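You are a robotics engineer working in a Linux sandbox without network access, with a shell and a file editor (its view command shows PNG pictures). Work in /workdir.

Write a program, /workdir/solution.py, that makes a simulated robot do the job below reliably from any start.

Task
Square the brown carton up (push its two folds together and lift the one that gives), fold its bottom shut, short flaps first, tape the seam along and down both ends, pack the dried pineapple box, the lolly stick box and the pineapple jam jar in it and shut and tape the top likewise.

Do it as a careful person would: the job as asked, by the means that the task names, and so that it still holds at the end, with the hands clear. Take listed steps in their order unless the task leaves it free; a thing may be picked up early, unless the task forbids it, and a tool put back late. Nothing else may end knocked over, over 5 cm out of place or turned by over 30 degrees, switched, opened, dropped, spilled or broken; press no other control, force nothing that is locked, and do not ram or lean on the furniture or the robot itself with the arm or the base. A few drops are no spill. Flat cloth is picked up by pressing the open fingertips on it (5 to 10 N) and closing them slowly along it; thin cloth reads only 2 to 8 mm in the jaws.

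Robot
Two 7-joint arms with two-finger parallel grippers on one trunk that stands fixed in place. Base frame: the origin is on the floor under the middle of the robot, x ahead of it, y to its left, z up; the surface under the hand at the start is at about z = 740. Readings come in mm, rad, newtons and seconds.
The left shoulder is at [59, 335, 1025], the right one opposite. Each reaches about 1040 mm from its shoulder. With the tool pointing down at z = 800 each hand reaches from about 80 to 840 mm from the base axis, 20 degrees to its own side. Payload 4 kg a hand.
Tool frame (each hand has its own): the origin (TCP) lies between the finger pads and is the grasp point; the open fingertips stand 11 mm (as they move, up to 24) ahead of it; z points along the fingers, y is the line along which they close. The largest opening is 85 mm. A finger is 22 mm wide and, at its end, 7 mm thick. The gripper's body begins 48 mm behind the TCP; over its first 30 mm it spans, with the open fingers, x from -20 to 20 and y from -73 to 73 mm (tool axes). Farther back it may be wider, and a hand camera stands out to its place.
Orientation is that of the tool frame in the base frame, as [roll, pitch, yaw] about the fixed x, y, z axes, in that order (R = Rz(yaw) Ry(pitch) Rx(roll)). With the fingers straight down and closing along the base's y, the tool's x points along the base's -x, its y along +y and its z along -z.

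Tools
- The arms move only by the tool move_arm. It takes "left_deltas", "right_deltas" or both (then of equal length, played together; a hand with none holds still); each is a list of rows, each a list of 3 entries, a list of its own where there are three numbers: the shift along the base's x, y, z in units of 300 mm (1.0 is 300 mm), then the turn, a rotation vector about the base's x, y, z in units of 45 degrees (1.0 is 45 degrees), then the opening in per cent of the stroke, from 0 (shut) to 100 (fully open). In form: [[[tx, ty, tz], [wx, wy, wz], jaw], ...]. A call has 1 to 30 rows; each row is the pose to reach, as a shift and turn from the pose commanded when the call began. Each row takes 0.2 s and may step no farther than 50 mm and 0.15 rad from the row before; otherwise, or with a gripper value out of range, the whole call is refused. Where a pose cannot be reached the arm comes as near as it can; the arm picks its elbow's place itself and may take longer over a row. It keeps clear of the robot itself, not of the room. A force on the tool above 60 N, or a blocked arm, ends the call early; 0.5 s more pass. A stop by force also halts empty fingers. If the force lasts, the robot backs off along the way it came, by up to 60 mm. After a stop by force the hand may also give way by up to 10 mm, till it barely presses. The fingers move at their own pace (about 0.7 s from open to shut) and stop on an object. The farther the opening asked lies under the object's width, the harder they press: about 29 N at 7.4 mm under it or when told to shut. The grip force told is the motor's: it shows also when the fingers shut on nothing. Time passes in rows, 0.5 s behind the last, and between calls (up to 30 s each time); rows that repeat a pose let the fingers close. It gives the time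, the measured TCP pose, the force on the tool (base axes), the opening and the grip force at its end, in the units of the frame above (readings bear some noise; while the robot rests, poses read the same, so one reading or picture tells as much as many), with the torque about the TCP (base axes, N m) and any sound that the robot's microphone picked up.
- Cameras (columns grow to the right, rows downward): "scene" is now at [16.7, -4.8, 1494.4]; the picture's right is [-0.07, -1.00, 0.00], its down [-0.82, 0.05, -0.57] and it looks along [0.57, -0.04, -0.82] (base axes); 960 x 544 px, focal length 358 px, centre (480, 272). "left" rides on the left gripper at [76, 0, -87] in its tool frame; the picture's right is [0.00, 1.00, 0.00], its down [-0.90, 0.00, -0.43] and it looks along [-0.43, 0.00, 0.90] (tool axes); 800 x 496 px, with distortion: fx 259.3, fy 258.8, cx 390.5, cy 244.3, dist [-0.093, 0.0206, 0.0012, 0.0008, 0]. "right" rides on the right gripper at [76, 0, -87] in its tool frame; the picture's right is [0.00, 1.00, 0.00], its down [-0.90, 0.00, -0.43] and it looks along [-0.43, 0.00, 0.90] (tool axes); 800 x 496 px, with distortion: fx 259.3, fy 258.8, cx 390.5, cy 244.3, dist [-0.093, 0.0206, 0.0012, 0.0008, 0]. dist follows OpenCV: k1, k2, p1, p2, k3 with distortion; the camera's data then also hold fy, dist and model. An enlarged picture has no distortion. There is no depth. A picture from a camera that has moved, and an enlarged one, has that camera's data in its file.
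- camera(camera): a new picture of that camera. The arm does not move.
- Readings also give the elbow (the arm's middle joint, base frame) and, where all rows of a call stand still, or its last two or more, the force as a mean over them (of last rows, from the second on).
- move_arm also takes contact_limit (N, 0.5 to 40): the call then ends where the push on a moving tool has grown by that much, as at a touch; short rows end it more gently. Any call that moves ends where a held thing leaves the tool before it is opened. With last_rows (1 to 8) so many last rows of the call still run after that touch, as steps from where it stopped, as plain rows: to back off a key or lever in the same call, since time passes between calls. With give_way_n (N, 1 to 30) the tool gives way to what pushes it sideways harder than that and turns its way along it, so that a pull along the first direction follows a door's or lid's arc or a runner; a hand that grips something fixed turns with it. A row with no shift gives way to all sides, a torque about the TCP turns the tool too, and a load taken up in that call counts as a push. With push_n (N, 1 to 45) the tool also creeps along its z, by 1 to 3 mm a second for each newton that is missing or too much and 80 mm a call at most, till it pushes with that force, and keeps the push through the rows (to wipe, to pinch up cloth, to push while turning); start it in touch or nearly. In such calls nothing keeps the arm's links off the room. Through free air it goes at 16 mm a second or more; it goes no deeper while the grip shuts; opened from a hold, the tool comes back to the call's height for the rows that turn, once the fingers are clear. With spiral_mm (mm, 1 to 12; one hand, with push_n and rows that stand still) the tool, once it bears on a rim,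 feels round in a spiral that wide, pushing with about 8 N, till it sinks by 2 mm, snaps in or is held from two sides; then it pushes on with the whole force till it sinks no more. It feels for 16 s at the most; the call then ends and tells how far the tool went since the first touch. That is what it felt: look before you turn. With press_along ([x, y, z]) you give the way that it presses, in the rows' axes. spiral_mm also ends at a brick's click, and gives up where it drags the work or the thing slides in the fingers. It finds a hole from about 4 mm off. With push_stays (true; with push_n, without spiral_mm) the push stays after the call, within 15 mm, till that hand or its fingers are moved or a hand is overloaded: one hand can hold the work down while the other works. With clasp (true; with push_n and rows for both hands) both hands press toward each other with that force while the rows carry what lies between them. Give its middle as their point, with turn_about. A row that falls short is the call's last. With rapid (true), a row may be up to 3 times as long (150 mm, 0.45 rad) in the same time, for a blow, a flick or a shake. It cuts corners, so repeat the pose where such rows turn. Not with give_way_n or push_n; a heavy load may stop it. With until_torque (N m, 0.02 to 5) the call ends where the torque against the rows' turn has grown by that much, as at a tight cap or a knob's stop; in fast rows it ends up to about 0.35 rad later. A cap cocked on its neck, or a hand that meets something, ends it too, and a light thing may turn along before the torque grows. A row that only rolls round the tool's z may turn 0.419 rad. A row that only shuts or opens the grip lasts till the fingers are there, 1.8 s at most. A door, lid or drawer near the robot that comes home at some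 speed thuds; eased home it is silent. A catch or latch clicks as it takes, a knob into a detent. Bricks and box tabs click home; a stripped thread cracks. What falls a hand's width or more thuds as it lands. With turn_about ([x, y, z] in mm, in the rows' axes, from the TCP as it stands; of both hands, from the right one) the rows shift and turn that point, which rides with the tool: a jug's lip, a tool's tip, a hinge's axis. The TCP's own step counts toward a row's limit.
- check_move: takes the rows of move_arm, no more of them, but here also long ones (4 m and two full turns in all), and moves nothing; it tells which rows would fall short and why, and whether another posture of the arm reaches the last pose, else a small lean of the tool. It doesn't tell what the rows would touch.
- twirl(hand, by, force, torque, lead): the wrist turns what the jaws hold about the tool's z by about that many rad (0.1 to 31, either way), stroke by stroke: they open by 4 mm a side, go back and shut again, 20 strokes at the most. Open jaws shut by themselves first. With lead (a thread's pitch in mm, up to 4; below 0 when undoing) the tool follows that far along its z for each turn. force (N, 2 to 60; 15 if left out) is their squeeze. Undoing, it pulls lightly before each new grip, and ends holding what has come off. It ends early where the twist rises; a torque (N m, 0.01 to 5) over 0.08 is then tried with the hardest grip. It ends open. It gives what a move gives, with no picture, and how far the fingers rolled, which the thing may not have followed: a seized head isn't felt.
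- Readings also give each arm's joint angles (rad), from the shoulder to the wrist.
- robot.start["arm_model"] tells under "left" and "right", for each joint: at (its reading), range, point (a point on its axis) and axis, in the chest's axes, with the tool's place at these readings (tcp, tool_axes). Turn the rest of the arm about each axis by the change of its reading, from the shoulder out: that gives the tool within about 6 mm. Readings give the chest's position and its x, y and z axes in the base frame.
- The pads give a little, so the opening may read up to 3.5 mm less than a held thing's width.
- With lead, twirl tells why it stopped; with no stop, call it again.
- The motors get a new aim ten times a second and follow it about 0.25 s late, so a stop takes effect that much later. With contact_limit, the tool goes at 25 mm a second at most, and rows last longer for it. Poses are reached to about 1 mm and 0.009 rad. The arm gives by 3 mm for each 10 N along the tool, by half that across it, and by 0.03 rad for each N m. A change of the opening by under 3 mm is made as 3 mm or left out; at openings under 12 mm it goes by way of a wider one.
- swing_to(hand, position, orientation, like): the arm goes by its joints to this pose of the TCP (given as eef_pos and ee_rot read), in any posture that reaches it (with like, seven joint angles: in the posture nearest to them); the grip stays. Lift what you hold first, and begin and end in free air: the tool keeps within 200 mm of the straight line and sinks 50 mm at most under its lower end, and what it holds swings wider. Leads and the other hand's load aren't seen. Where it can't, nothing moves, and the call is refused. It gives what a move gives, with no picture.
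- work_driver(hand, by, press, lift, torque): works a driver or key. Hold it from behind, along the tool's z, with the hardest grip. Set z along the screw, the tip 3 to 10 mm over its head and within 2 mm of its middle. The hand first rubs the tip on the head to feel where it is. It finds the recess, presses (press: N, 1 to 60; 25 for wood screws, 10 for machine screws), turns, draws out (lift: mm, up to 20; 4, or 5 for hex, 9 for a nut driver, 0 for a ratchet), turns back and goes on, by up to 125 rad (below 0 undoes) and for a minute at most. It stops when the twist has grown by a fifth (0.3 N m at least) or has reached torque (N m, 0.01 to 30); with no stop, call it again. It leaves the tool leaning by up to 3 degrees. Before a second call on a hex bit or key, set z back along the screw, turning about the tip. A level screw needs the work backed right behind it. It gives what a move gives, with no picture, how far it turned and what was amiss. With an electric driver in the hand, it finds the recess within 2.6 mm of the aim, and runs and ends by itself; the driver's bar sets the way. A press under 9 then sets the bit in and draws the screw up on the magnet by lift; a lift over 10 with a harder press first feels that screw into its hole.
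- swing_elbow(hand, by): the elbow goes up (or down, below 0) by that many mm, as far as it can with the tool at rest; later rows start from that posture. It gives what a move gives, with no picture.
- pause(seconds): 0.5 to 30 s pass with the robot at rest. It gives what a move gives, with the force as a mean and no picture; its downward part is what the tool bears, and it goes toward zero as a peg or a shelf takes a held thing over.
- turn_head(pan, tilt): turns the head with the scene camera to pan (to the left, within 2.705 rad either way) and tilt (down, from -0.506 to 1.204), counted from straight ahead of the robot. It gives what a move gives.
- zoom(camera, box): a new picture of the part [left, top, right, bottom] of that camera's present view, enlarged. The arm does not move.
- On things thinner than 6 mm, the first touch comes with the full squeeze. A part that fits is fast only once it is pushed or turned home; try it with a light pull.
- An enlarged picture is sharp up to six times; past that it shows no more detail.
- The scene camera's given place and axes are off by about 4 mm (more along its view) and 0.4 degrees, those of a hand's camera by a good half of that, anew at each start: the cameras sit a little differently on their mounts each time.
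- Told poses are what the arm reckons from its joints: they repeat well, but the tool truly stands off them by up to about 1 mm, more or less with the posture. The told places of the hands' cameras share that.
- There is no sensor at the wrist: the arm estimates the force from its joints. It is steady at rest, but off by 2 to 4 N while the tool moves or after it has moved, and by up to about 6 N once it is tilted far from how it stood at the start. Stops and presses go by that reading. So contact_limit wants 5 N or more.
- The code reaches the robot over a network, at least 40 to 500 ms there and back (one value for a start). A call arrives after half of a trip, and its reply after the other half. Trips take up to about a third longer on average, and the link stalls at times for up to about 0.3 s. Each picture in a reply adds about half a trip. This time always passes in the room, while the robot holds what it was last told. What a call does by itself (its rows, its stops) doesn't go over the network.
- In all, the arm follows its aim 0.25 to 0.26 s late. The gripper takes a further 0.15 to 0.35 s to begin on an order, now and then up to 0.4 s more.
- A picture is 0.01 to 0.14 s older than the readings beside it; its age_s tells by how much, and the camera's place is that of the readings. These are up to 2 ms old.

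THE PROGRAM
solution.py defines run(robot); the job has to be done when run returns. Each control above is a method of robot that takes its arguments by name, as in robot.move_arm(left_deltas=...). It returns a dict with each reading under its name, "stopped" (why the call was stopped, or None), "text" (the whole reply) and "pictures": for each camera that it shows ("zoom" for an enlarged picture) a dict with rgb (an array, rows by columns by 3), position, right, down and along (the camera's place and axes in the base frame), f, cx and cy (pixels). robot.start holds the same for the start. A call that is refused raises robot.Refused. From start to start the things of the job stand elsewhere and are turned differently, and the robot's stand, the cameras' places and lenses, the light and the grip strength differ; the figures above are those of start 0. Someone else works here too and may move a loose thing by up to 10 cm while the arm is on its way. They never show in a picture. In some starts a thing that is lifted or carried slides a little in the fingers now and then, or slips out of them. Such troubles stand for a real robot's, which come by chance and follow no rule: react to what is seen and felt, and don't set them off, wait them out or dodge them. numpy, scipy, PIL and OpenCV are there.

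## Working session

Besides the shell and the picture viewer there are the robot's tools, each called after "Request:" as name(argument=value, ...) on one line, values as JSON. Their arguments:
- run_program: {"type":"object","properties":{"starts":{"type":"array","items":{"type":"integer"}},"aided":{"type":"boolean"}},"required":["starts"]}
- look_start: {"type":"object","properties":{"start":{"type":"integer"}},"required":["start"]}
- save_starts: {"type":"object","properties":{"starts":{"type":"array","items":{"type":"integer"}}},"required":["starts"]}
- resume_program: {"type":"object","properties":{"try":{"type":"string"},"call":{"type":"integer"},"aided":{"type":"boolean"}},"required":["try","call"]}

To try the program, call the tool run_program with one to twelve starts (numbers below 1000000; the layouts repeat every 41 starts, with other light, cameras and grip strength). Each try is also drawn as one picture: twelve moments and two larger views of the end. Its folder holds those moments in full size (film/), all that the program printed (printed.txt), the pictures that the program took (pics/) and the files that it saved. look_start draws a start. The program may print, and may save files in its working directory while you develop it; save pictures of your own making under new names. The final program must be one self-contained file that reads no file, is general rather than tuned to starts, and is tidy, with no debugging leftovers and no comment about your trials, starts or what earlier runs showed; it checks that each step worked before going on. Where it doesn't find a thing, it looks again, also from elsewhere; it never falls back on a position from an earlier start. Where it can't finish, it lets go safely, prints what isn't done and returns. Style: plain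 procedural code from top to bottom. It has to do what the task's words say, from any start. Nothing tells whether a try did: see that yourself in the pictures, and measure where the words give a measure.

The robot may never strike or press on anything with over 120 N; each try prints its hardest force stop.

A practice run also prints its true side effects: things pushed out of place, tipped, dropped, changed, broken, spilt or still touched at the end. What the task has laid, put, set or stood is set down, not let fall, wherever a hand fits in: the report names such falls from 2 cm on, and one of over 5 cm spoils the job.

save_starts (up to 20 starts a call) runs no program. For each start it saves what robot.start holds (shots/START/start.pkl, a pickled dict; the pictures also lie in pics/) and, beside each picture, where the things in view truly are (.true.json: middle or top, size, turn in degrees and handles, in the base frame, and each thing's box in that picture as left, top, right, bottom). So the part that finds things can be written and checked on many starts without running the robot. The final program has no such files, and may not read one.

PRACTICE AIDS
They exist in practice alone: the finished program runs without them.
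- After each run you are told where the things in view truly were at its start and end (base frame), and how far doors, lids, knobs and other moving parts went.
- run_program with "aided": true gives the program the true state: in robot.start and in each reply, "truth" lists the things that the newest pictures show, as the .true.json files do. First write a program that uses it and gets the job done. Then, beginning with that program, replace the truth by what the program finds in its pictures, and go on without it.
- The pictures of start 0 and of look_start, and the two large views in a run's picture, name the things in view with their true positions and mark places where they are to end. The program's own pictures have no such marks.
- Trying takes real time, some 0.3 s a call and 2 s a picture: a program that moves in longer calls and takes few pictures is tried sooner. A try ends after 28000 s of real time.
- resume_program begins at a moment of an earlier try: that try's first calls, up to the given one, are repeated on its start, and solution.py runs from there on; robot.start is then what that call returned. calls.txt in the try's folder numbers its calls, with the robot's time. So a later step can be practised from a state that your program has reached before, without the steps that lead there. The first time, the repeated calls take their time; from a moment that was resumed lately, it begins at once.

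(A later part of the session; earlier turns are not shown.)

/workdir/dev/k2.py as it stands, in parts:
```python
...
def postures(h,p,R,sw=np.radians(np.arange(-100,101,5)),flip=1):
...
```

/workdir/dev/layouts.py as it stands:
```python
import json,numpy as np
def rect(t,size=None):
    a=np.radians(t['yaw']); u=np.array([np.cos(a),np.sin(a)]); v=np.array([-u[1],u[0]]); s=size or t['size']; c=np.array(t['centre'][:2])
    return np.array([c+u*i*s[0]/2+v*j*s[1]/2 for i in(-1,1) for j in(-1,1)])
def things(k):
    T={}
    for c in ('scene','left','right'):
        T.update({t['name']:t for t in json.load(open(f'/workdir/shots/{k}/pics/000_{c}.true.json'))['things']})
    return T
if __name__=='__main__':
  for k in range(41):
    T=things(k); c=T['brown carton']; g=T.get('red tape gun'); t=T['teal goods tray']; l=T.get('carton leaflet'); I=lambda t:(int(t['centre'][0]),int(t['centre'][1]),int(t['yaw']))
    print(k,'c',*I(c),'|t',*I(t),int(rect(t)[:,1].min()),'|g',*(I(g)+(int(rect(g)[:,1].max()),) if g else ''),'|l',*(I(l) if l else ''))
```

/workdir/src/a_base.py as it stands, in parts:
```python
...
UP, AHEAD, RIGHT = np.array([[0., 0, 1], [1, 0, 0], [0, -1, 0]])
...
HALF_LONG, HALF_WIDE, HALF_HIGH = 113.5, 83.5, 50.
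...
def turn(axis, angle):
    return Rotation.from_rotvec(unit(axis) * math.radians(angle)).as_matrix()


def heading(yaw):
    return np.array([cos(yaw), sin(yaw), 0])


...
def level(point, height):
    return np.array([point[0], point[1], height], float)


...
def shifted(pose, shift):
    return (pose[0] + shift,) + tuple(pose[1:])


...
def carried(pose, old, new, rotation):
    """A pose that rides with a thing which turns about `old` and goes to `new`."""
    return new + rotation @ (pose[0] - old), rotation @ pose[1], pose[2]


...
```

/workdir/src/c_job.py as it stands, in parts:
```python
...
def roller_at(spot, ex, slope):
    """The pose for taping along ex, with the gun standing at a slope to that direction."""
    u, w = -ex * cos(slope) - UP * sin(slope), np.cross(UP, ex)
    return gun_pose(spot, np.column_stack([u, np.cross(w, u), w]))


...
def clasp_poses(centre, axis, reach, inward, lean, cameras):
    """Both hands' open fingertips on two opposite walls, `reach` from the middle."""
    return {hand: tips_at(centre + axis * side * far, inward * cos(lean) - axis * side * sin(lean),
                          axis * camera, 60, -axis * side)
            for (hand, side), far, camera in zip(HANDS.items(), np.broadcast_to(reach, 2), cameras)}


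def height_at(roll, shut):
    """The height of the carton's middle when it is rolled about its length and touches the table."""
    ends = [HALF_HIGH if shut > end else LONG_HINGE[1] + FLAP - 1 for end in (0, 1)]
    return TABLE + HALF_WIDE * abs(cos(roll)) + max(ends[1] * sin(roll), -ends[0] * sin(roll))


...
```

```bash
    move(right=[shifted(aim('right'), UP * 125), shifted(long_face(1, 0, 25), UP * 70), long_face(1, 0, 15)], step=30)
    move(right=[long_face(1, a) for a in range(0, 91, 10)] + [long_face(1, 90, -5)], step=7)
    wait(10)
    move([long_face(-1, a, 5) for a in (80, 60, 40)] + [shifted(long_face(-1, 40, 5), UP * 120)],
         [long_face(1, a, 5) for a in (80, 60, 40)] + [shifted(long_face(1, 40, 5), UP * 120)], step=15)
    rest(*HANDS)


def press_on(pose, direction, travel, depth):
    """Feel along a direction from a pose until the roller touches, and press; gives the shift made."""
    before = reading('right', 'wrist_force')
    goal = shifted(pose, direction * travel)
    while move(right=goal, step=1.5, touch=5, holding=True):
        found = (measured('right')[0] - pose[0]) @ direction
        move(right=shifted(pose, direction * (found + depth)), holding=True)
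        if (before - reading('right', 'wrist_force')) @ direction > 3.5:
            return direction * (found + depth)
    raise Hitch('the roller found no card')


def tape_half():
    """Tape from left of the middle along the seam and down the right wall, the left hand holding."""
    lift_gun()
    centre, ex, ey = straight_carton()
    top = centre + UP * HALF_HIGH
    hold = tips_at(top - ex * 85, leaning(-ex, 60), -ex, 85, -UP)
    approach(left=[shifted(hold, UP * 150), shifted(hold, UP * 70)])
    move(left=shifted(hold, -UP * 7), step=8)

    def roller(along, height, slope):
        return roller_at(top + ex * along + UP * height, ex, slope)

    move(right=[roller(280, 45, 80), roller(20, 40, 78)], step=25, twist=5, holding=True)
    measure_hang()
    move(right=roller(-25, 24, 78), step=15, holding=True)
    down = press_on(roller(-25, 24, 78), -UP, 26, 3)
    move(right=[shifted(roller(a, 24, slope), down) for a, slope in ((20, 80), (60, 82), (114, 82))],
         step=6, holding=True)
    move(right=[roller(124, 22, 82), roller(140, 18, 55), roller(142, 5, 28), roller(142, -9, 2)],
         step=18, twist=4, holding=True)
    inward = press_on(roller(142, -9, 2), -ex, 32, 3)
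    move(right=shifted(roller(142, -62, 2), inward), step=4, holding=True)
    move(right=[roller(150, -58, 4), roller(215, -30, 40), roller(280, 45, 80)], step=18, twist=4, holding=True)
    move(left=shifted(hold, UP * 150), step=20)
    rest('left')
    lay_gun()
    rest('right')


# ---------------------------------------------------------------- packing

def pack(name):
    """Take one of the goods from where it is and set it down in the carton.

    The boxes go lengthwise in the left end, one on the other, and the jar in the right end.
    """
    straight_carton()
    centre, yaw = find_good(name)
    _, width, height = SIZES[name]
    if name == JAR:
        lean, offset, along, floor = 20, 0, 60, 0
        yaw = 45
    else:
        lean, offset, along, floor = -10, 35, -40, 0 if name == PINEAPPLE else SIZES[PINEAPPLE][2]
        yaw = -45 + wrap(yaw + 45, 180)
    camera = heading(yaw)
    depth = min(.72 * height, 34)
    pose = tips_at(centre + camera * offset + UP * (height / 2 - depth), leaning(camera, lean), camera, width, UP * 0)
    pose = opened(pose, width + 18)
    approach(left=[shifted(pose, UP * 190), shifted(pose, UP * 60)])
    if move(left=pose, step=8, touch=10) and aim('left')[0][2] > pose[0][2] + 6:
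        raise Hitch(f'the fingers met the {name} on their way down')
    if abs(grip('left', width - 4) - width) > 4:
        raise Hitch(f'the {name} is not between the fingers')
    pose = aim('left')
    clear = TABLE + 2 * HALF_HIGH + FLAP + 18 + height / 2
    move(left=carried(pose, centre, level(centre, clear), np.eye(3)), step=20, holding=True)
    middle, ex, _ = straight_carton()
    rotation = turn(UP, wrap(yaw_of(-ex if name == JAR else ex) - yaw))
    spot = level(middle + ex * along, TABLE + 2 * CARD + 1 + floor + height / 2)
    approach(left=carried(pose, centre, level(spot, clear), rotation), step=25, holding=True)
    met = move(left=carried(pose, centre, spot + UP * 20, rotation), step=5, touch=8, holding=True)
    if met:
        raise Hitch(f'the {name} does not go in')
    move(left=carried(pose, centre, spot - UP * 8, rotation), step=1.5, touch=6, holding=True)
    grip('left', width + 10)
    move(left=shifted(aim('left'), UP * 190), step=20)
    rest('left')


def survey():
    """Clear the view, and choose the places for the carton and the gun from where the tray is."""
    rest(*HANDS)
    state['reply'] = state['robot'].turn_head(pan=-.2, tilt=1.)
    side = np.clip(find_tray_edge() - 188, -260, -140)
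    state['station'] = np.array([430, side, TABLE])
    state['gun home'] = spot_gun()
    state['park'] = np.array([450, min(side - 400, state['gun home'][0][1]), TABLE + GUN_HEIGHT])


def shut_end():
    shut_flaps()
    state['carton']['shut'] += 1


def spin():
    swivel(0)
    swivel(90)


SEAL = [(shut_end,), (tape_half,), (spin,), (tape_half,)]
STEPS = ([(survey,), (clear_gun_away,), (square_up,), (tip_over, 90)] + SEAL + [(tip_over, 180), (tip_over, 270)]
         + [(pack, PINEAPPLE), (pack, LOLLY), (pack, JAR)] + SEAL + [(put_gun_back,)])
CLASP_JOINTS = np.array([-.3, .3, -.3, 1.6, 1.2, -.9, -.3])


def begin(robot):
    state.update(robot=robot, reply=robot.start, arm_model=robot.start['arm_model'], rips=0)
    state['aim'] = {hand: measured(hand) + (min(85., float(reading(hand, 'opening'))),) for hand in HANDS}


def run(robot):
    begin(robot)
    for step, *arguments in STEPS:
        step(*arguments)
E
cat > dev/sim.py <<'E'
"offline run of the motion with ideal perception: tracks postures by IK, checks reach and hand-vs-room clearance"
import sys,pickle,math,json,numpy as np
from scipy.spatial.transform import Rotation as Rot
sys.path.insert(0,'/workdir/dev')
from layouts import things
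np.set_printoptions(precision=2,suppress=True,linewidth=200)
Z=np.array([0,0,1.]); unit=lambda v:np.asarray(v,float)/np.linalg.norm(v)
exec(open('/workdir/dev/k2.py').read())
SW=np.radians(np.arange(-110,111,2.))
def boxpts(x0,x1,y,z0,z1): return [(a,b,c) for a in np.linspace(x0,x1,3) for b in np.linspace(-y,y,5) for c in np.linspace(z0,z1,3)]
def handpts(w):
    P=[]; t=math.sqrt(57**2-(w/2-5.8)**2)-32.7
    for z,x,ys in ((t,11,(7,33,49.5)),(-5,11,(14,39,55)),(-22,14,(33,58,60)),(-38,19,(48,64,75)),(-62,19,(62,66,75)),(-90,19,(62,68,75))):
        y=np.interp(w,[0,52,85],ys); P+=[(a,b,z) for a in(-x,x) for b in(-y,y)]
    return np.array(P+boxpts(-55,-30,28,-120,-84)+boxpts(64,100,14,-115,-84)+boxpts(36,82,47,-170,-140)+boxpts(-38,38,38,-300,-100))
def dist(P,c,yaw,half):
    a=math.radians(yaw); R=np.array([[math.cos(a),-math.sin(a),0],[math.sin(a),math.cos(a),0],[0,0,1]]); q=abs((P-c)@R)-half
    return (np.linalg.norm(np.maximum(q,0),axis=1)+np.minimum(q.max(1),0)).min()
class Refused(Exception): pass
class Robot:
    Refused=Refused
    def __init__(s,k):
        s.start=pickle.load(open(f'/workdir/shots/{k}/start.pkl','rb')); s.st={k:v for k,v in s.start.items() if k!='pictures'}; s.st.update(text='',stopped=None)
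        s.T=things(k); s.log={}; s.rows=0; s.calls=0; s.obs={n:(np.array(t['centre']),t['yaw'],np.array(t['size'])/2) for n,t in s.T.items() if 'carton' not in n and 'gun' not in n}; s.where=''
    def note(s,key,v,info=''):
        key=(s.where,key)
        if v<s.log.get(key,(1e9,))[0]: s.log[key]=(v,info)
    def go(s,h,p,R,w,q0=None):
        q0=np.array(s.st[h+'_joint angles']) if q0 is None else np.array(q0); best=None
        for f in (1,-1):
            q,m,E,d=postures(h,p,R,SW,f); c=((q-q0)**2).sum(1)+np.maximum(.15-m,0)**2*60+.004*SW**2; i=np.nanargmin(c)
            if best is None or c[i]<best[0]: best=c[i],q[i],m[i],d
        _,q,m,d=best; line=sys._getframe(3).f_lineno,sys._getframe(4).f_lineno
        s.note(h[0]+' margin',m,f'{line} d{d:.0f} {q}'); s.note(h[0]+' jump',-abs(q-q0).max(),f'{line} {q0}->{q}')
        s.st[h+'_joint angles']=q.tolist(); s.st[h+'_eef_pos']=list(p); s.st[h+'_ee_rot']=list(Rot.from_matrix(R).as_euler('xyz')); s.st[h+'_opening']=w
        P=p+handpts(w)@R.T; s.note(h[0]+' table',P[24:,2].min()-740,line); setattr(s,h,P)
        for n,o in s.obs.items(): s.note(h[0]+' '+n,dist(P,*o),line)
    def move_arm(s,**k):
        s.calls+=1; H=[h for h in('left','right') if h+'_deltas' in k]; base={h:(np.array(s.st[h+'_eef_pos']),Rot.from_euler('xyz',s.st[h+'_ee_rot'])) for h in H}; last={h:(np.zeros(3),Rot.identity()) for h in H}
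        json.dumps(k); n=len(k[H[0]+'_deltas']); assert 1<=n<=30; s.rows+=n+2.5
        for i in range(n):
            for h in H:
                t,w,j=k[h+'_deltas'][i]; p=np.array(t)*300; r=Rot.from_rotvec(np.array(w)*math.pi/4)
                assert np.linalg.norm(p-last[h][0])<=50 and (r*last[h][1].inv()).magnitude()<=.15 and 0<=j<=100,(h,p,j); last[h]=p,r
                s.go(h,base[h][0]+p,(r*base[h][1]).as_matrix(),j*.85)
            if hasattr(s,'left') and hasattr(s,'right') and np.linalg.norm(s.left[0]-s.right[0])<400: s.note('hands',np.linalg.norm(s.left[:,None]-s.right,axis=2).min(),sys._getframe(2).f_lineno)
        if 'right' in H and s.st['right_opening']==0 and 'gun' in sys._getframe(3).f_code.co_name: s.st['right_opening']=22
        return dict(s.st)
    def swing_to(s,hand,position,orientation,like=None):
        s.calls+=1; s.rows+=10; json.dumps([position,orientation,like]); s.go(hand,np.array(position),Rot.from_euler('xyz',orientation).as_matrix(),s.st[hand+'_opening'],like); s.note(hand[0]+' swing z',position[2]-1000); return dict(s.st)
    def pause(s,seconds): s.rows+=seconds*5; return dict(s.st)
    def turn_head(s,pan,tilt): return dict(s.st)
def play(k,beta=108,patch=None):
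    G={}; exec(compile(open('/workdir/src/a_base.py').read(),'a','exec'),G); exec(compile(open('/workdir/src/c_job.py').read(),'c','exec'),G)
    r=Robot(k); T=r.T; S=G['state']; c=T['brown carton']; g=T.get('red tape gun') or dict(centre=[460,c['centre'][1]-400,769],yaw=5)
    W=dict(flat=[(np.array(c['centre'][:2]+[740])+80*G['heading'](c['yaw']),c['yaw'])],gun=(np.array(g['centre'],float),g['yaw']))
    from layouts import rect
    def flat(): return W['flat'].pop() if W['flat'] else (G['level'](S['station']+G['RIGHT']*47,740),-90)
    def slide(c,y,f=G['slide_gun']): f(c,y); W['gun']=(c,y)
    def hang():
        u=np.array([G['cos'](beta),0,G['sin'](beta)]); v=np.array([0,-1,0]); S['hang']=np.array([-121,-16,0.]),np.array([u,v,np.cross(u,v)]); return 108
    def carton():
        S['carton']['skew']=55 if S['carton']['roll']==0 else 0
        if r.where[3:].startswith(('tip','sq','pack','shut')): pass
        return S['carton']
    def good(n): r.obs.pop(n); return np.array(T[n]['centre'],float),T[n]['yaw']
    def press(pose,d,travel,depth): G['move'](right=G['shifted'](pose,d*(16 if d[2] else 20))); return d*(16 if d[2] else 20)
    G.update(find_flat=flat,find_gun=lambda:W['gun'],spot_gun=lambda:W['gun'],slide_gun=slide,measure_hang=hang,find_carton=carton,find_good=good,press_on=press,find_tray_edge=lambda:rect(T['teal goods tray'])[:,1].min())
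    if patch: patch(G)
    G['begin'](r)
    for i,(f,*a) in enumerate(G['STEPS']):
        r.where=f'{i:2d} {f.__name__}{a or ""}'
        if i>1:
            cg,y=W['gun']; r.obs.pop('gun',0)
            if f.__name__ not in('tape_half','put_gun_back'): r.obs['gun']=(cg+G['turn'](Z,y)@[38,9,0],y,np.array([50,50,29]))
        try: f(*a)
        except G['Hitch'] as e: print('HITCH',r.where,e)
    return r,S
if __name__=='__main__':
    for k in map(int,sys.argv[1:]):
        r,S=play(k); print('layout',k,S['station'],'calls',r.calls,'time',r.rows/5)
        for (w,key),(v,info) in r.log.items():
            lim=.1 if 'margin' in key else -.5 if 'jump' in key else 0 if 'swing' in key else 15 if key=='hands' else 6
            if v<lim and not('tray' in key and 'pack' in w and v>1): print('  ',w,key,round(v,2),info)
E
python3 dev/sim.py 34 23 2>&1 | cut -c1-210
```

```text
layout 34 [ 430. -260.  740.] calls 289 time 807.1
    3 tip_over[90] r margin 0.03 (232, 76) d633 [-1.04  0.98 -1.11  1.08 -0.07  2.02  1.22]
    3 tip_over[90] r jump -1.71 (196, 218) [-0.42  0.02 -0.    1.77 -0.13  1.09  0.57]->[ 1.07  0.14  1.71  1.84 -0.42  1.06  0.98]
    4 shut_end r margin 0.04 (315, 416) d687 [-0.25  0.8  -0.26  0.74 -0.17  2.    0.06]
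    4 shut_end hands 4.61 307
    5 tape_half r margin 0.05 (357, 76) d692 [-1.45  1.63 -1.3   0.7  -0.    1.99  0.29]
    5 tape_half r jump -1.85 (347, 76) [-0.46  0.   -0.    1.35 -0.31  1.59  0.4 ]->[-1.89  0.22 -1.85  1.37  0.01  1.52  0.04]
    6 spin r margin 0.06 (259, 421) d696 [ 0.11  0.88 -0.04  0.66 -0.02  1.98 -0.14]
    7 tape_half r margin 0.05 (357, 76) d692 [-1.45  1.63 -1.3   0.7  -0.    1.99  0.29]
    7 tape_half r jump -1.85 (347, 76) [-0.46  0.   -0.    1.35 -0.31  1.59  0.4 ]->[-1.89  0.22 -1.85  1.37  0.01  1.52  0.04]
    8 tip_over[180] r margin -0.07 (196, 218) d357 [-1.13  0.21 -0.14  2.17 -1.1   1.25  3.12]
    8 tip_over[180] r jump -1.7 (196, 218) [-0.32  0.04 -0.    1.69 -0.06  1.2   0.34]->[ 1.19  0.14  1.7   1.77 -0.3   1.14  0.69]
    9 tip_over[270] r margin -0.04 (196, 218) d344 [-1.27  0.25 -0.25  2.21 -1.08  1.14  3.09]
    9 tip_over[270] r jump -1.68 (196, 218) [-0.34  0.04 -0.    1.71 -0.07  1.18  0.36]->[ 1.17  0.11  1.68  1.79 -0.28  1.11  0.69]
   10 pack['dried pineapple box'] l pineapple jam jar -5.03 (385, 76)
   11 pack['lolly stick box'] l teal goods tray -0.57 (186, 387)
   13 shut_end hands 4.61 307
   14 tape_half r margin 0.01 (357, 76) d707 [-1.39  1.73 -1.18  0.56  0.    2.03  0.44]
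   14 tape_half r jump -1.79 (347, 76) [-0.52  0.01 -0.    1.59 -0.32  1.37  0.53]->[-1.98  0.21 -1.79  1.62 -0.04  1.29  0.18]
   16 tape_half r margin 0.01 (357, 76) d707 [-1.39  1.73 -1.18  0.56  0.    2.03  0.44]
   16 tape_half r jump -1.79 (347, 76) [-0.52  0.01 -0.    1.59 -0.32  1.37  0.53]->[-1.98  0.21 -1.79  1.62 -0.04  1.29  0.18]
layout 23 [ 430. -140.  740.] calls 292 time 806.5
    3 tip_over[90] l margin 0.07 (196, 218) d264 [ 0.57  0.72 -0.16  2.47  0.24 -1.2   1.2 ]
    3 tip_over[90] r margin -0.08 (196, 218) d334 [-0.87  0.22  0.14  2.24 -1.17  1.19  3.13]
    3 tip_over[90] r jump -1.64 (196, 218) [-0.32  0.04  0.    1.71 -0.06  1.18  0.34]->[ 1.18  0.09  1.64  1.79 -0.24  1.1   0.63]
    4 shut_end l jump -1.7 (238, 320) [ 0.76  0.02  0.    1.73 -0.    0.99 -0.87]->[ 2.2   0.13  1.7   1.74 -0.25  1.07 -0.58]
    4 shut_end hands 4.61 307
    5 tape_half r jump -1.79 (347, 76) [-0.85  0.01  0.    1.96 -0.87  0.79  1.36]->[ 0.69  0.26  1.79  1.89 -1.03  1.13  1.44]
    6 spin l jump -0.5 (238, 260) [ 2.05  0.05  1.85  1.78 -0.01  1.25 -0.41]->[ 1.55  0.11  1.56  1.74 -0.11  1.3  -0.2 ]
    6 spin r margin -0.05 (259, 421) d719 [ 0.28  1.   -0.12  0.42 -0.04  2.09 -0.37]
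    7 tape_half r jump -0.7 (347, 76) [-2.55  0.02 -2.04  1.41 -0.29  1.48  0.48]->[-1.85  0.15 -1.59  1.32 -0.1   1.56  0.24]
    8 tip_over[180] l margin -0.07 (219, 76) d221 [ 0.18  0.77 -0.3   2.6   0.45 -1.28  1.38]
    8 tip_over[180] r margin 0.08 (229, 76) d268 [-1.54  1.85 -1.68  2.45  1.54  0.66  1.21]
    8 tip_over[180] r jump -1.81 (196, 218) [-0.27  0.03  0.    1.7  -0.05  1.19  0.28]->[-1.79  0.25 -1.81  1.78  0.26  1.13  0.03]
    9 tip_over[270] l margin -0.08 (196, 218) d219 [ 0.4   0.74 -0.21  2.61  0.33 -1.33  1.29]
    9 tip_over[270] r jump -1.81 (196, 218) [-0.28  0.03  0.    1.73 -0.05  1.17  0.3 ]->[-1.81  0.25 -1.81  1.81  0.26  1.1   0.05]
   10 pack['dried pineapple box'] l pineapple jam jar -4.87 (385, 76)
   11 pack['lolly stick box'] l teal goods tray -0.57 (186, 387)
   12 pack['pineapple jam jar'] l margin -0.4 (391, 76) d768 [ 0.01  1.24  0.17  0.   -0.47  2.13 -0.92]
   12 pack['pineapple jam jar'] l jump -0.52 (196, 384) [ 0.04  0.95  0.28  0.52 -0.39  1.9  -0.61]->[-0.01  1.21  0.21  0.   -0.46  2.15 -0.84]
   13 shut_end hands 4.61 307
   14 tape_half r jump -1.78 (347, 76) [-0.85  0.01  0.    1.96 -0.87  0.79  1.36]->[ 0.7   0.26  1.78  1.9  -1.01  1.13  1.43]
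   16 tape_half r jump -1.78 (347, 76) [-0.85  0.01  0.    1.96 -0.87  0.79  1.36]->[ 0.7   0.26  1.78  1.9  -1.01  1.13  1.43]
```

```bash
cd /workdir && cat > /tmp/t1.py <<'E'
import sys; sys.path.insert(0,'/workdir/dev')
from sim import *
exec(open('/workdir/src/a_base.py').read()); exec(open('/workdir/src/c_job.py').read())
SWn=np.radians(np.arange(-100,101,5.))
def track(h,poses,flip):
    "best bottleneck path over swivel (small steps), either flip allowed at start"
    Q=[];M=[]
    for p,R,_ in poses:
        a=[postures(h,p,R,SWn,f) for f in (1,-1)]; Q.append(np.vstack([x[0] for x in a])); E=np.vstack([x[2] for x in a]); M.append(np.minimum(np.concatenate([x[1] for x in a]),(E[:,2]-950)/300))
    n=len(SWn); m=M[0].copy(); m[(slice(n,None) if flip>0 else slice(0,n))]=-9; back=[]
    for k in range(1,len(Q)):
        ok=abs(Q[k][:,None,3:]-Q[k-1][None,:,3:]).max(2)<.4; ok&=abs(np.tile(SWn,2)[:,None]-np.tile(SWn,2))<.1
        c=np.where(ok,m[None,:],-9); back.append(c.argmax(1)); m=np.minimum(c.max(1),M[k])
    i=m.argmax(); j=i
    for b in back[::-1]: j=b[j]
    return m[i],Q[0][j],Q[-1][i]
for y in(-200,-260):
 for (x0,x1,z0,z1,roll) in ((450,410,823,869,90),(410,450,869,823,180),(450,410,823,790,270)):
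  for e0,lean in ((45,50),(35,50),(45,42)):
    c=np.array([x0,y-(70 if roll==90 else 0),z0]); g=np.array([x1,y,z1]); P=clasp_poses(c,RIGHT,HALF_LONG,turn(RIGHT,e0)@-UP,lean,(1,-1)); out=[]
    for h in P:
        W=[shifted(P[h],UP*d) for d in(150,100,50,0)]+[carried(P[h],c,level(c+(g-c)*t,height_at(roll-90+90*t,roll>90)+14),turn(RIGHT,-90*t)) for t in np.linspace(0,1,13)]
        W+=[shifted(W[-1],UP*d) for d in (50,100,150)]
        for f in(1,-1):
            m,a,b=track(h,W,f); out.append(f'{h[0]}{f:+d} {m:.2f}'+(f' {np.round(a[4:],1)}>{np.round(b[4:],1)}' if m>.1 else ''))
    print(y,roll,e0,lean,' | '.join(out))
E
python3 /tmp/t1.py; grep -n "turned" -A1 runs/017_start38/printed.txt | cut -c1-250; cat runs/017_start38/calls.txt | tail -22 | cut -c1-100
```

```text
-200 90 45 50 l+1 0.26 [-2.4  1.7  2.5]>[-1.3  1.7  1.4] | l-1 0.31 [ 0.2 -0.6  1. ]>[-1.2  1.6  1.3] | r+1 0.30 [0.2 0.8 2.2]>[0.  1.7 0.9] | r-1 0.23 [ 2.5 -0.9 -0.1]>[ 2.8 -1.8 -1.8]
-200 90 35 50 l+1 0.37 [-2.2  1.6  2.5]>[-1.2  1.6  1.2] | l-1 0.37 [ 0.  -0.3  1.2]>[-1.2  1.6  1.2] | r+1 0.22 [0.2 0.9 2.1]>[0.  1.8 0.7] | r-1 0.16 [-2.6 -1.  -1.4]>[-2.9 -1.9 -2.8]
-200 90 45 42 l+1 0.33 [-2.3  1.5  2.3]>[-1.1  1.7  1.2] | l-1 0.33 [ 0.9 -1.5 -0.8]>[ 2.1 -1.7 -1.9] | r+1 0.21 [0.7 0.8 1.7]>[-0.   1.8  1. ] | r-1 0.16 [-2.5 -0.8 -1.5]>[-2.9 -1.9 -2.6]
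-200 180 45 50 l+1 0.06 | l-1 0.06 | r+1 0.23 [0.7 0.8 1.5]>[0.3 1.8 0.6] | r-1 0.23 [-2.5 -0.8 -1.6]>[-2.8 -1.8 -2.5]
-200 180 35 50 l+1 0.13 [-2.   1.7  2.6]>[-1.4  1.9  1.3] | l-1 0.13 [ 0.4 -0.3  0.8]>[-1.3  1.8  1.3] | r+1 0.20 [0.6 0.9 1.4]>[-0.   1.8  0.9] | r-1 0.16 [ 2.5 -1.  -0.3]>[ 2.9 -1.9 -2. ]
-200 180 45 42 l+1 0.07 | l-1 0.07 | r+1 0.10 [0.7 0.7 1.3]>[0.4 1.9 0.6] | r-1 0.10 [-2.4 -0.7 -1.8]>[-2.8 -1.9 -2.5]
-200 270 45 50 l+1 0.17 [-2.3  1.8  2.8]>[-1.5  1.8  1.6] | l-1 0.17 [-0.7 -0.8  2.4]>[-1.1  1.4  1.5] | r+1 0.32 [0.4 0.6 1.9]>[0.3 1.7 0.7] | r-1 0.31 [ 2.7 -0.6 -0.3]>[ 2.7 -1.7 -1.5]
-200 270 35 50 l+1 0.24 [ 2.3  0.6 -0.7]>[-0.7  1.2  1.1] | l-1 0.24 [ 1.  -1.7 -0.4]>[ 1.8 -1.7 -1.7] | r+1 0.31 [0.5 0.8 1.6]>[-0.   1.7  1. ] | r-1 0.23 [ 2.6 -0.8 -0.4]>[ 2.8 -1.8 -1.8]
-200 270 45 42 l+1 0.17 [ 2.3  0.9 -0.7]>[-0.6  1.2  1.1] | l-1 0.17 [ 1.  -1.5 -0.4]>[ 1.8 -1.9 -1.7] | r+1 0.19 [0.7 0.5 1.6]>[0.5 1.8 0.5] | r-1 0.19 [-2.4 -0.5 -1.6]>[-2.7 -1.8 -2.6]
-260 90 45 50 l+1 0.27 [-2.4  1.4  2.5]>[-1.4  1.7  1.3] | l-1 0.45 [ 0.7 -1.4 -0.7]>[ 1.9 -1.5 -1.9] | r+1 0.15 [0.2 1.  2.3]>[-0.   1.9  1. ] | r-1 0.12 [-2.7 -1.  -1.1]>[-2.9 -1.9 -2.5]
-260 90 35 50 l+1 0.45 [-2.2  1.4  2.4]>[-1.2  1.6  1.1] | l-1 0.51 [ 1.  -1.  -0.5]>[ 2.  -1.5 -2. ] | r+1 0.06 | r-1 0.04
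-260 90 45 42 l+1 0.41 [ 2.2  1.1 -0.6]>[-0.8  1.4  0.9] | l-1 0.48 [ 0.6 -0.5  0.1]>[ 2.2 -1.5 -2.1] | r+1 0.07 | r-1 0.06
-260 180 45 50 l+1 0.19 [-2.2  1.6  2.5]>[-1.5  1.8  1.3] | l-1 0.19 [ 0.9 -1.6 -0.6]>[ 1.6 -1.8 -1.8] | r+1 0.15 [0.4 0.9 1.9]>[0.  1.9 1.1] | r-1 0.12 [ 2.5 -1.  -0.1]>[ 2.9 -1.9 -1.8]
-260 180 35 50 l+1 0.26 [-2.1  1.6  2.4]>[-1.4  1.8  1.2] | l-1 0.26 [-0.  -0.3  1.1]>[-1.3  1.6  1.2] | r+1 0.04 | r-1 0.04
-260 180 45 42 l+1 0.22 [-2.1  1.6  2.3]>[-1.4  1.8  1.2] | l-1 0.22 [ 0.5 -0.4  0.3]>[-1.3  1.8  1.2] | r+1 0.08 | r-1 0.06
-260 270 45 50 l+1 0.26 [-2.4  1.6  2.6]>[-1.5  1.7  1.5] | l-1 0.29 [ 0.5 -0.7  0.6]>[-1.1  1.3  1.3] | r+1 0.27 [0.3 0.8 2.1]>[-0.   1.8  1.2] | r-1 0.20 [ 2.5 -0.9 -0. ]>[ 2.9 -1.8 -1.6]
-260 270 35 50 l+1 0.35 [-2.2  1.6  2.5]>[-1.3  1.6  1.3] | l-1 0.35 [-0.5 -0.4  1.9]>[-1.3  1.6  1.3] | r+1 0.16 [0.2 0.9 2.1]>[0.  1.9 1. ] | r-1 0.12 [-2.6 -1.  -1.4]>[-2.9 -1.9 -2.4]
-260 270 45 42 l+1 0.30 [-2.3  1.5  2.4]>[-1.3  1.7  1.3] | l-1 0.30 [-0.  -0.5  1.1]>[-1.3  1.6  1.3] | r+1 0.21 [0.6 0.7 1.8]>[-0.   1.8  1.3] | r-1 0.17 [-2.5 -0.7 -1.4]>[-2.9 -1.9 -2.2]
7:turned t74.1 c[368.0, -208.0, 889.0] yaw-90.0 tilt93 z[837.0, 941.0] lw:87 |l [455.3 -78.3 900.5] F[-1.  17.2 -2.6] |r [ 452.9 -344.8  900.7] F[  2.6 -16.1  -1.8] 
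8-down t76.8 c[367.0, -210.0, 869.0] yaw-89.0 tilt90 z[821.0, 917.0] btf:3 lw:89 |l [455.  -78.1 875.8] F[-2.1 19.8  8.6] |r [ 453.1 -343.7  874.3] F[  2.4 -14.5   8.3] 
14 41.7 s move_arm
15 44.5 s move_arm
16 46.6 s move_arm
17 47.8 s move_arm
18 47.9 s camera
19 48.1 s camera
20 54.0 s swing_to
21 56.5 s swing_to
22 57.9 s move_arm
23 59.7 s move_arm
24 61.4 s move_arm
25 63.4 s move_arm
26 63.5 s camera
27 65.2 s move_arm
28 72.7 s move_arm
29 74.1 s move_arm
30 74.2 s camera
31 76.8 s move_arm
32 77.8 s move_arm
33 79.0 s move_arm
34 81.0 s move_arm
35 81.1 s camera
```

```bash
cd /workdir && python3 - <<'E'
s=open('/tmp/t1.py').read().split('for y in(-200')[0]; exec(s)
for h,cam,opts in (('left',-1,((45,32),(55,32),(50,38),(60,25))),('right',1,((45,32),(55,32),(55,38))),('right',-1,((45,50),(50,50),(45,55)))):
  for e0,lean in opts:
    out=[]
    for y in(-200,-260):
      for (x0,x1,z0,z1,roll) in ((450,420,823,869,90),(420,450,869,823,180),(450,420,823,790,270)):
        c=np.array([x0,y-(70 if roll==90 else 0),z0]); g=np.array([x1,y,z1]); P=clasp_poses(c,RIGHT,HALF_LONG,turn(RIGHT,e0)@-UP,lean,(cam,cam))
        W=[shifted(P[h],UP*d) for d in(150,100,50,0)]+[carried(P[h],c,level(c+(g-c)*t,height_at(roll-90+90*t,roll>90)+14),turn(RIGHT,-90*t)) for t in np.linspace(0,1,13)]
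        W+=[shifted(W[-1],UP*d) for d in (50,100,150)]
        m,a,b=track(h,W,1); out.append(f'{m:.2f}')
    print(h,cam,e0,lean,out,np.round(a,1),np.round(b,1))
E
```

```text
left -1 45 32 ['0.39', '0.16', '0.21', '0.46', '0.32', '0.37'] [ 1.8  1.3  1.8  2.1 -2.   1.2 -0.9] [ 0.6  0.9  0.2  1.  -1.   1.7 -2.1]
left -1 55 32 ['0.34', '0.10', '0.15', '0.35', '0.27', '0.30'] [ 1.9  1.3  1.7  2.2 -2.2  1.  -0.7] [ 0.8  0.9  0.7  1.2 -1.2  1.7 -1.9]
left -1 50 38 ['0.32', '0.08', '0.14', '0.41', '0.24', '0.29'] [ 1.8  1.4  1.9  2.2 -2.3  1.4 -0.8] [ 0.8  0.9  0.7  1.2 -1.3  1.7 -1.8]
left -1 60 25 ['0.28', '0.16', '0.20', '0.45', '0.34', '0.37'] [1.8 0.7 0.9 2.1 2.6 0.4 1.1] [ 0.8  0.9  0.6  1.1  2.1 -1.6  1.2]
right 1 45 32 ['0.09', '-0.02', '0.04', '-0.02', '0.01', '0.14'] [ 0.   0.6  1.2  2.3 -1.3  1.6  0.6] [-0.7  0.9 -0.6  1.2 -0.   1.9 -1.8]
right 1 55 32 ['0.14', '-0.10', '-0.03', '0.12', '0.06', '0.11'] [-1.8  1.5 -2.   2.4  1.2  0.7 -1.9] [-1.   1.3 -1.6  1.3  0.5  1.9 -2.3]
right 1 55 38 ['0.24', '0.00', '0.07', '0.15', '0.16', '0.21'] [-1.8  1.2 -1.6  2.3  0.4  0.4 -1. ] [-1.   1.2 -1.5  1.3  0.4  1.8 -2.2]
right -1 45 50 ['0.28', '0.25', '0.32', '0.13', '0.15', '0.25'] [-1.7  1.3 -1.6  2.   0.3  0.8  2.1] [-1.   1.1 -1.   1.3 -0.   1.8  1.2]
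right -1 50 50 ['0.33', '0.22', '0.29', '0.18', '0.21', '0.31'] [-1.7  1.4 -1.7  2.1  0.4  0.7  2.1] [-1.   1.1 -1.   1.3  0.   1.7  1.3]
right -1 45 55 ['0.34', '0.33', '0.39', '0.19', '0.20', '0.29'] [-1.7  1.3 -1.6  2.   0.2  0.8  2.2] [-1.1  1.2 -1.1  1.3 -0.   1.8  1.2]
```

```bash
cd /workdir && python3 - <<'E'
s=open('/tmp/t1.py').read().split('for y in(-200')[0]; exec(s)
for x,yaw in((430,-90),(415,-90),(430,-96),(400,-90)):
  for beta in(92,100,108,116,124):
    u=np.array([cos(beta),0,sin(beta)]); v=np.array([0,-1,0]); state['hang']=np.array([-121,-16,0.]),np.array([u,v,np.cross(u,v)]); out=[]
    for y in(-145,-200,-260):
      for top in(919,841):
        ex=heading(yaw); ro=lambda a,h,t:roller_at(np.array([x,y,top])+ex*a+UP*h,ex,t)
        A=[ro(a,45,80) for a in(280,200,120,60)]+[ro(20,40,78),ro(-25,24,78),ro(-25,8,78),ro(40,8,82),ro(114,8,82)]
        B=[ro(142,15,t) for t in np.linspace(82,2,12)]+[ro(142,-9,2),ro(122,-62,2),ro(150,-58,4)]
        out.append('%5.2f/%5.2f'%(track('right',A,1)[0],track('right',B,1)[0]))
    print(x,yaw,beta,*out)
E
```

```text
430 -90 92  0.14/ 0.15  0.40/ 0.14  0.09/-0.08  0.36/-0.11  0.02/-0.52  0.30/-0.52
430 -90 100  0.31/ 0.31  0.56/ 0.29  0.26/ 0.11  0.52/ 0.09  0.20/-0.19  0.46/-0.31
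430 -90 108  0.48/ 0.45  0.72/ 0.40  0.44/ 0.29  0.68/ 0.26  0.38/ 0.05  0.63/ 0.01
430 -90 116  0.66/ 0.57  0.63/ 0.48  0.61/ 0.44  0.62/ 0.38  0.56/ 0.26  0.61/ 0.21
430 -90 124  0.60/ 0.61  0.50/ 0.50  0.60/ 0.56  0.49/ 0.47  0.60/ 0.42  0.48/ 0.34
415 -90 92  0.14/ 0.16  0.40/ 0.15  0.10/-0.06  0.36/-0.08  0.04/-9.00  0.31/-0.53
415 -90 100  0.31/ 0.32  0.56/ 0.29  0.27/ 0.12  0.52/ 0.10  0.21/-0.16  0.47/-0.24
415 -90 108  0.48/ 0.45  0.72/ 0.40  0.44/ 0.29  0.68/ 0.26  0.38/ 0.06  0.63/ 0.02
415 -90 116  0.64/ 0.56  0.60/ 0.49  0.61/ 0.44  0.60/ 0.39  0.55/ 0.26  0.58/ 0.21
415 -90 124  0.54/ 0.55  0.48/ 0.48  0.54/ 0.56  0.47/ 0.47  0.54/ 0.42  0.46/ 0.34
430 -96 92  0.17/ 0.29  0.43/ 0.28  0.13/ 0.10  0.39/ 0.09  0.08/-0.17  0.34/-0.22
430 -96 100  0.33/ 0.43  0.58/ 0.39  0.30/ 0.26  0.55/ 0.24  0.25/ 0.03  0.50/-0.00
430 -96 108  0.50/ 0.53  0.72/ 0.48  0.46/ 0.41  0.71/ 0.36  0.42/ 0.22  0.66/ 0.19
430 -96 116  0.63/ 0.65  0.60/ 0.55  0.63/ 0.53  0.59/ 0.47  0.59/ 0.38  0.61/ 0.32
430 -96 124  0.52/ 0.53  0.48/ 0.42  0.53/ 0.54  0.47/ 0.48  0.56/ 0.51  0.48/ 0.44
400 -90 92  0.15/ 0.17  0.41/ 0.16  0.11/-0.04  0.37/-0.06  0.05/-0.40  0.32/-0.51
400 -90 100  0.31/ 0.32  0.56/ 0.30  0.27/ 0.13  0.52/ 0.11  0.21/-0.15  0.47/-0.20
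400 -90 108  0.47/ 0.45  0.69/ 0.40  0.43/ 0.29  0.67/ 0.27  0.38/ 0.07  0.62/ 0.03
400 -90 116  0.59/ 0.57  0.57/ 0.49  0.60/ 0.43  0.57/ 0.38  0.55/ 0.26  0.56/ 0.21
400 -90 124  0.48/ 0.49  0.45/ 0.45  0.48/ 0.51  0.45/ 0.47  0.49/ 0.42  0.44/ 0.35
```

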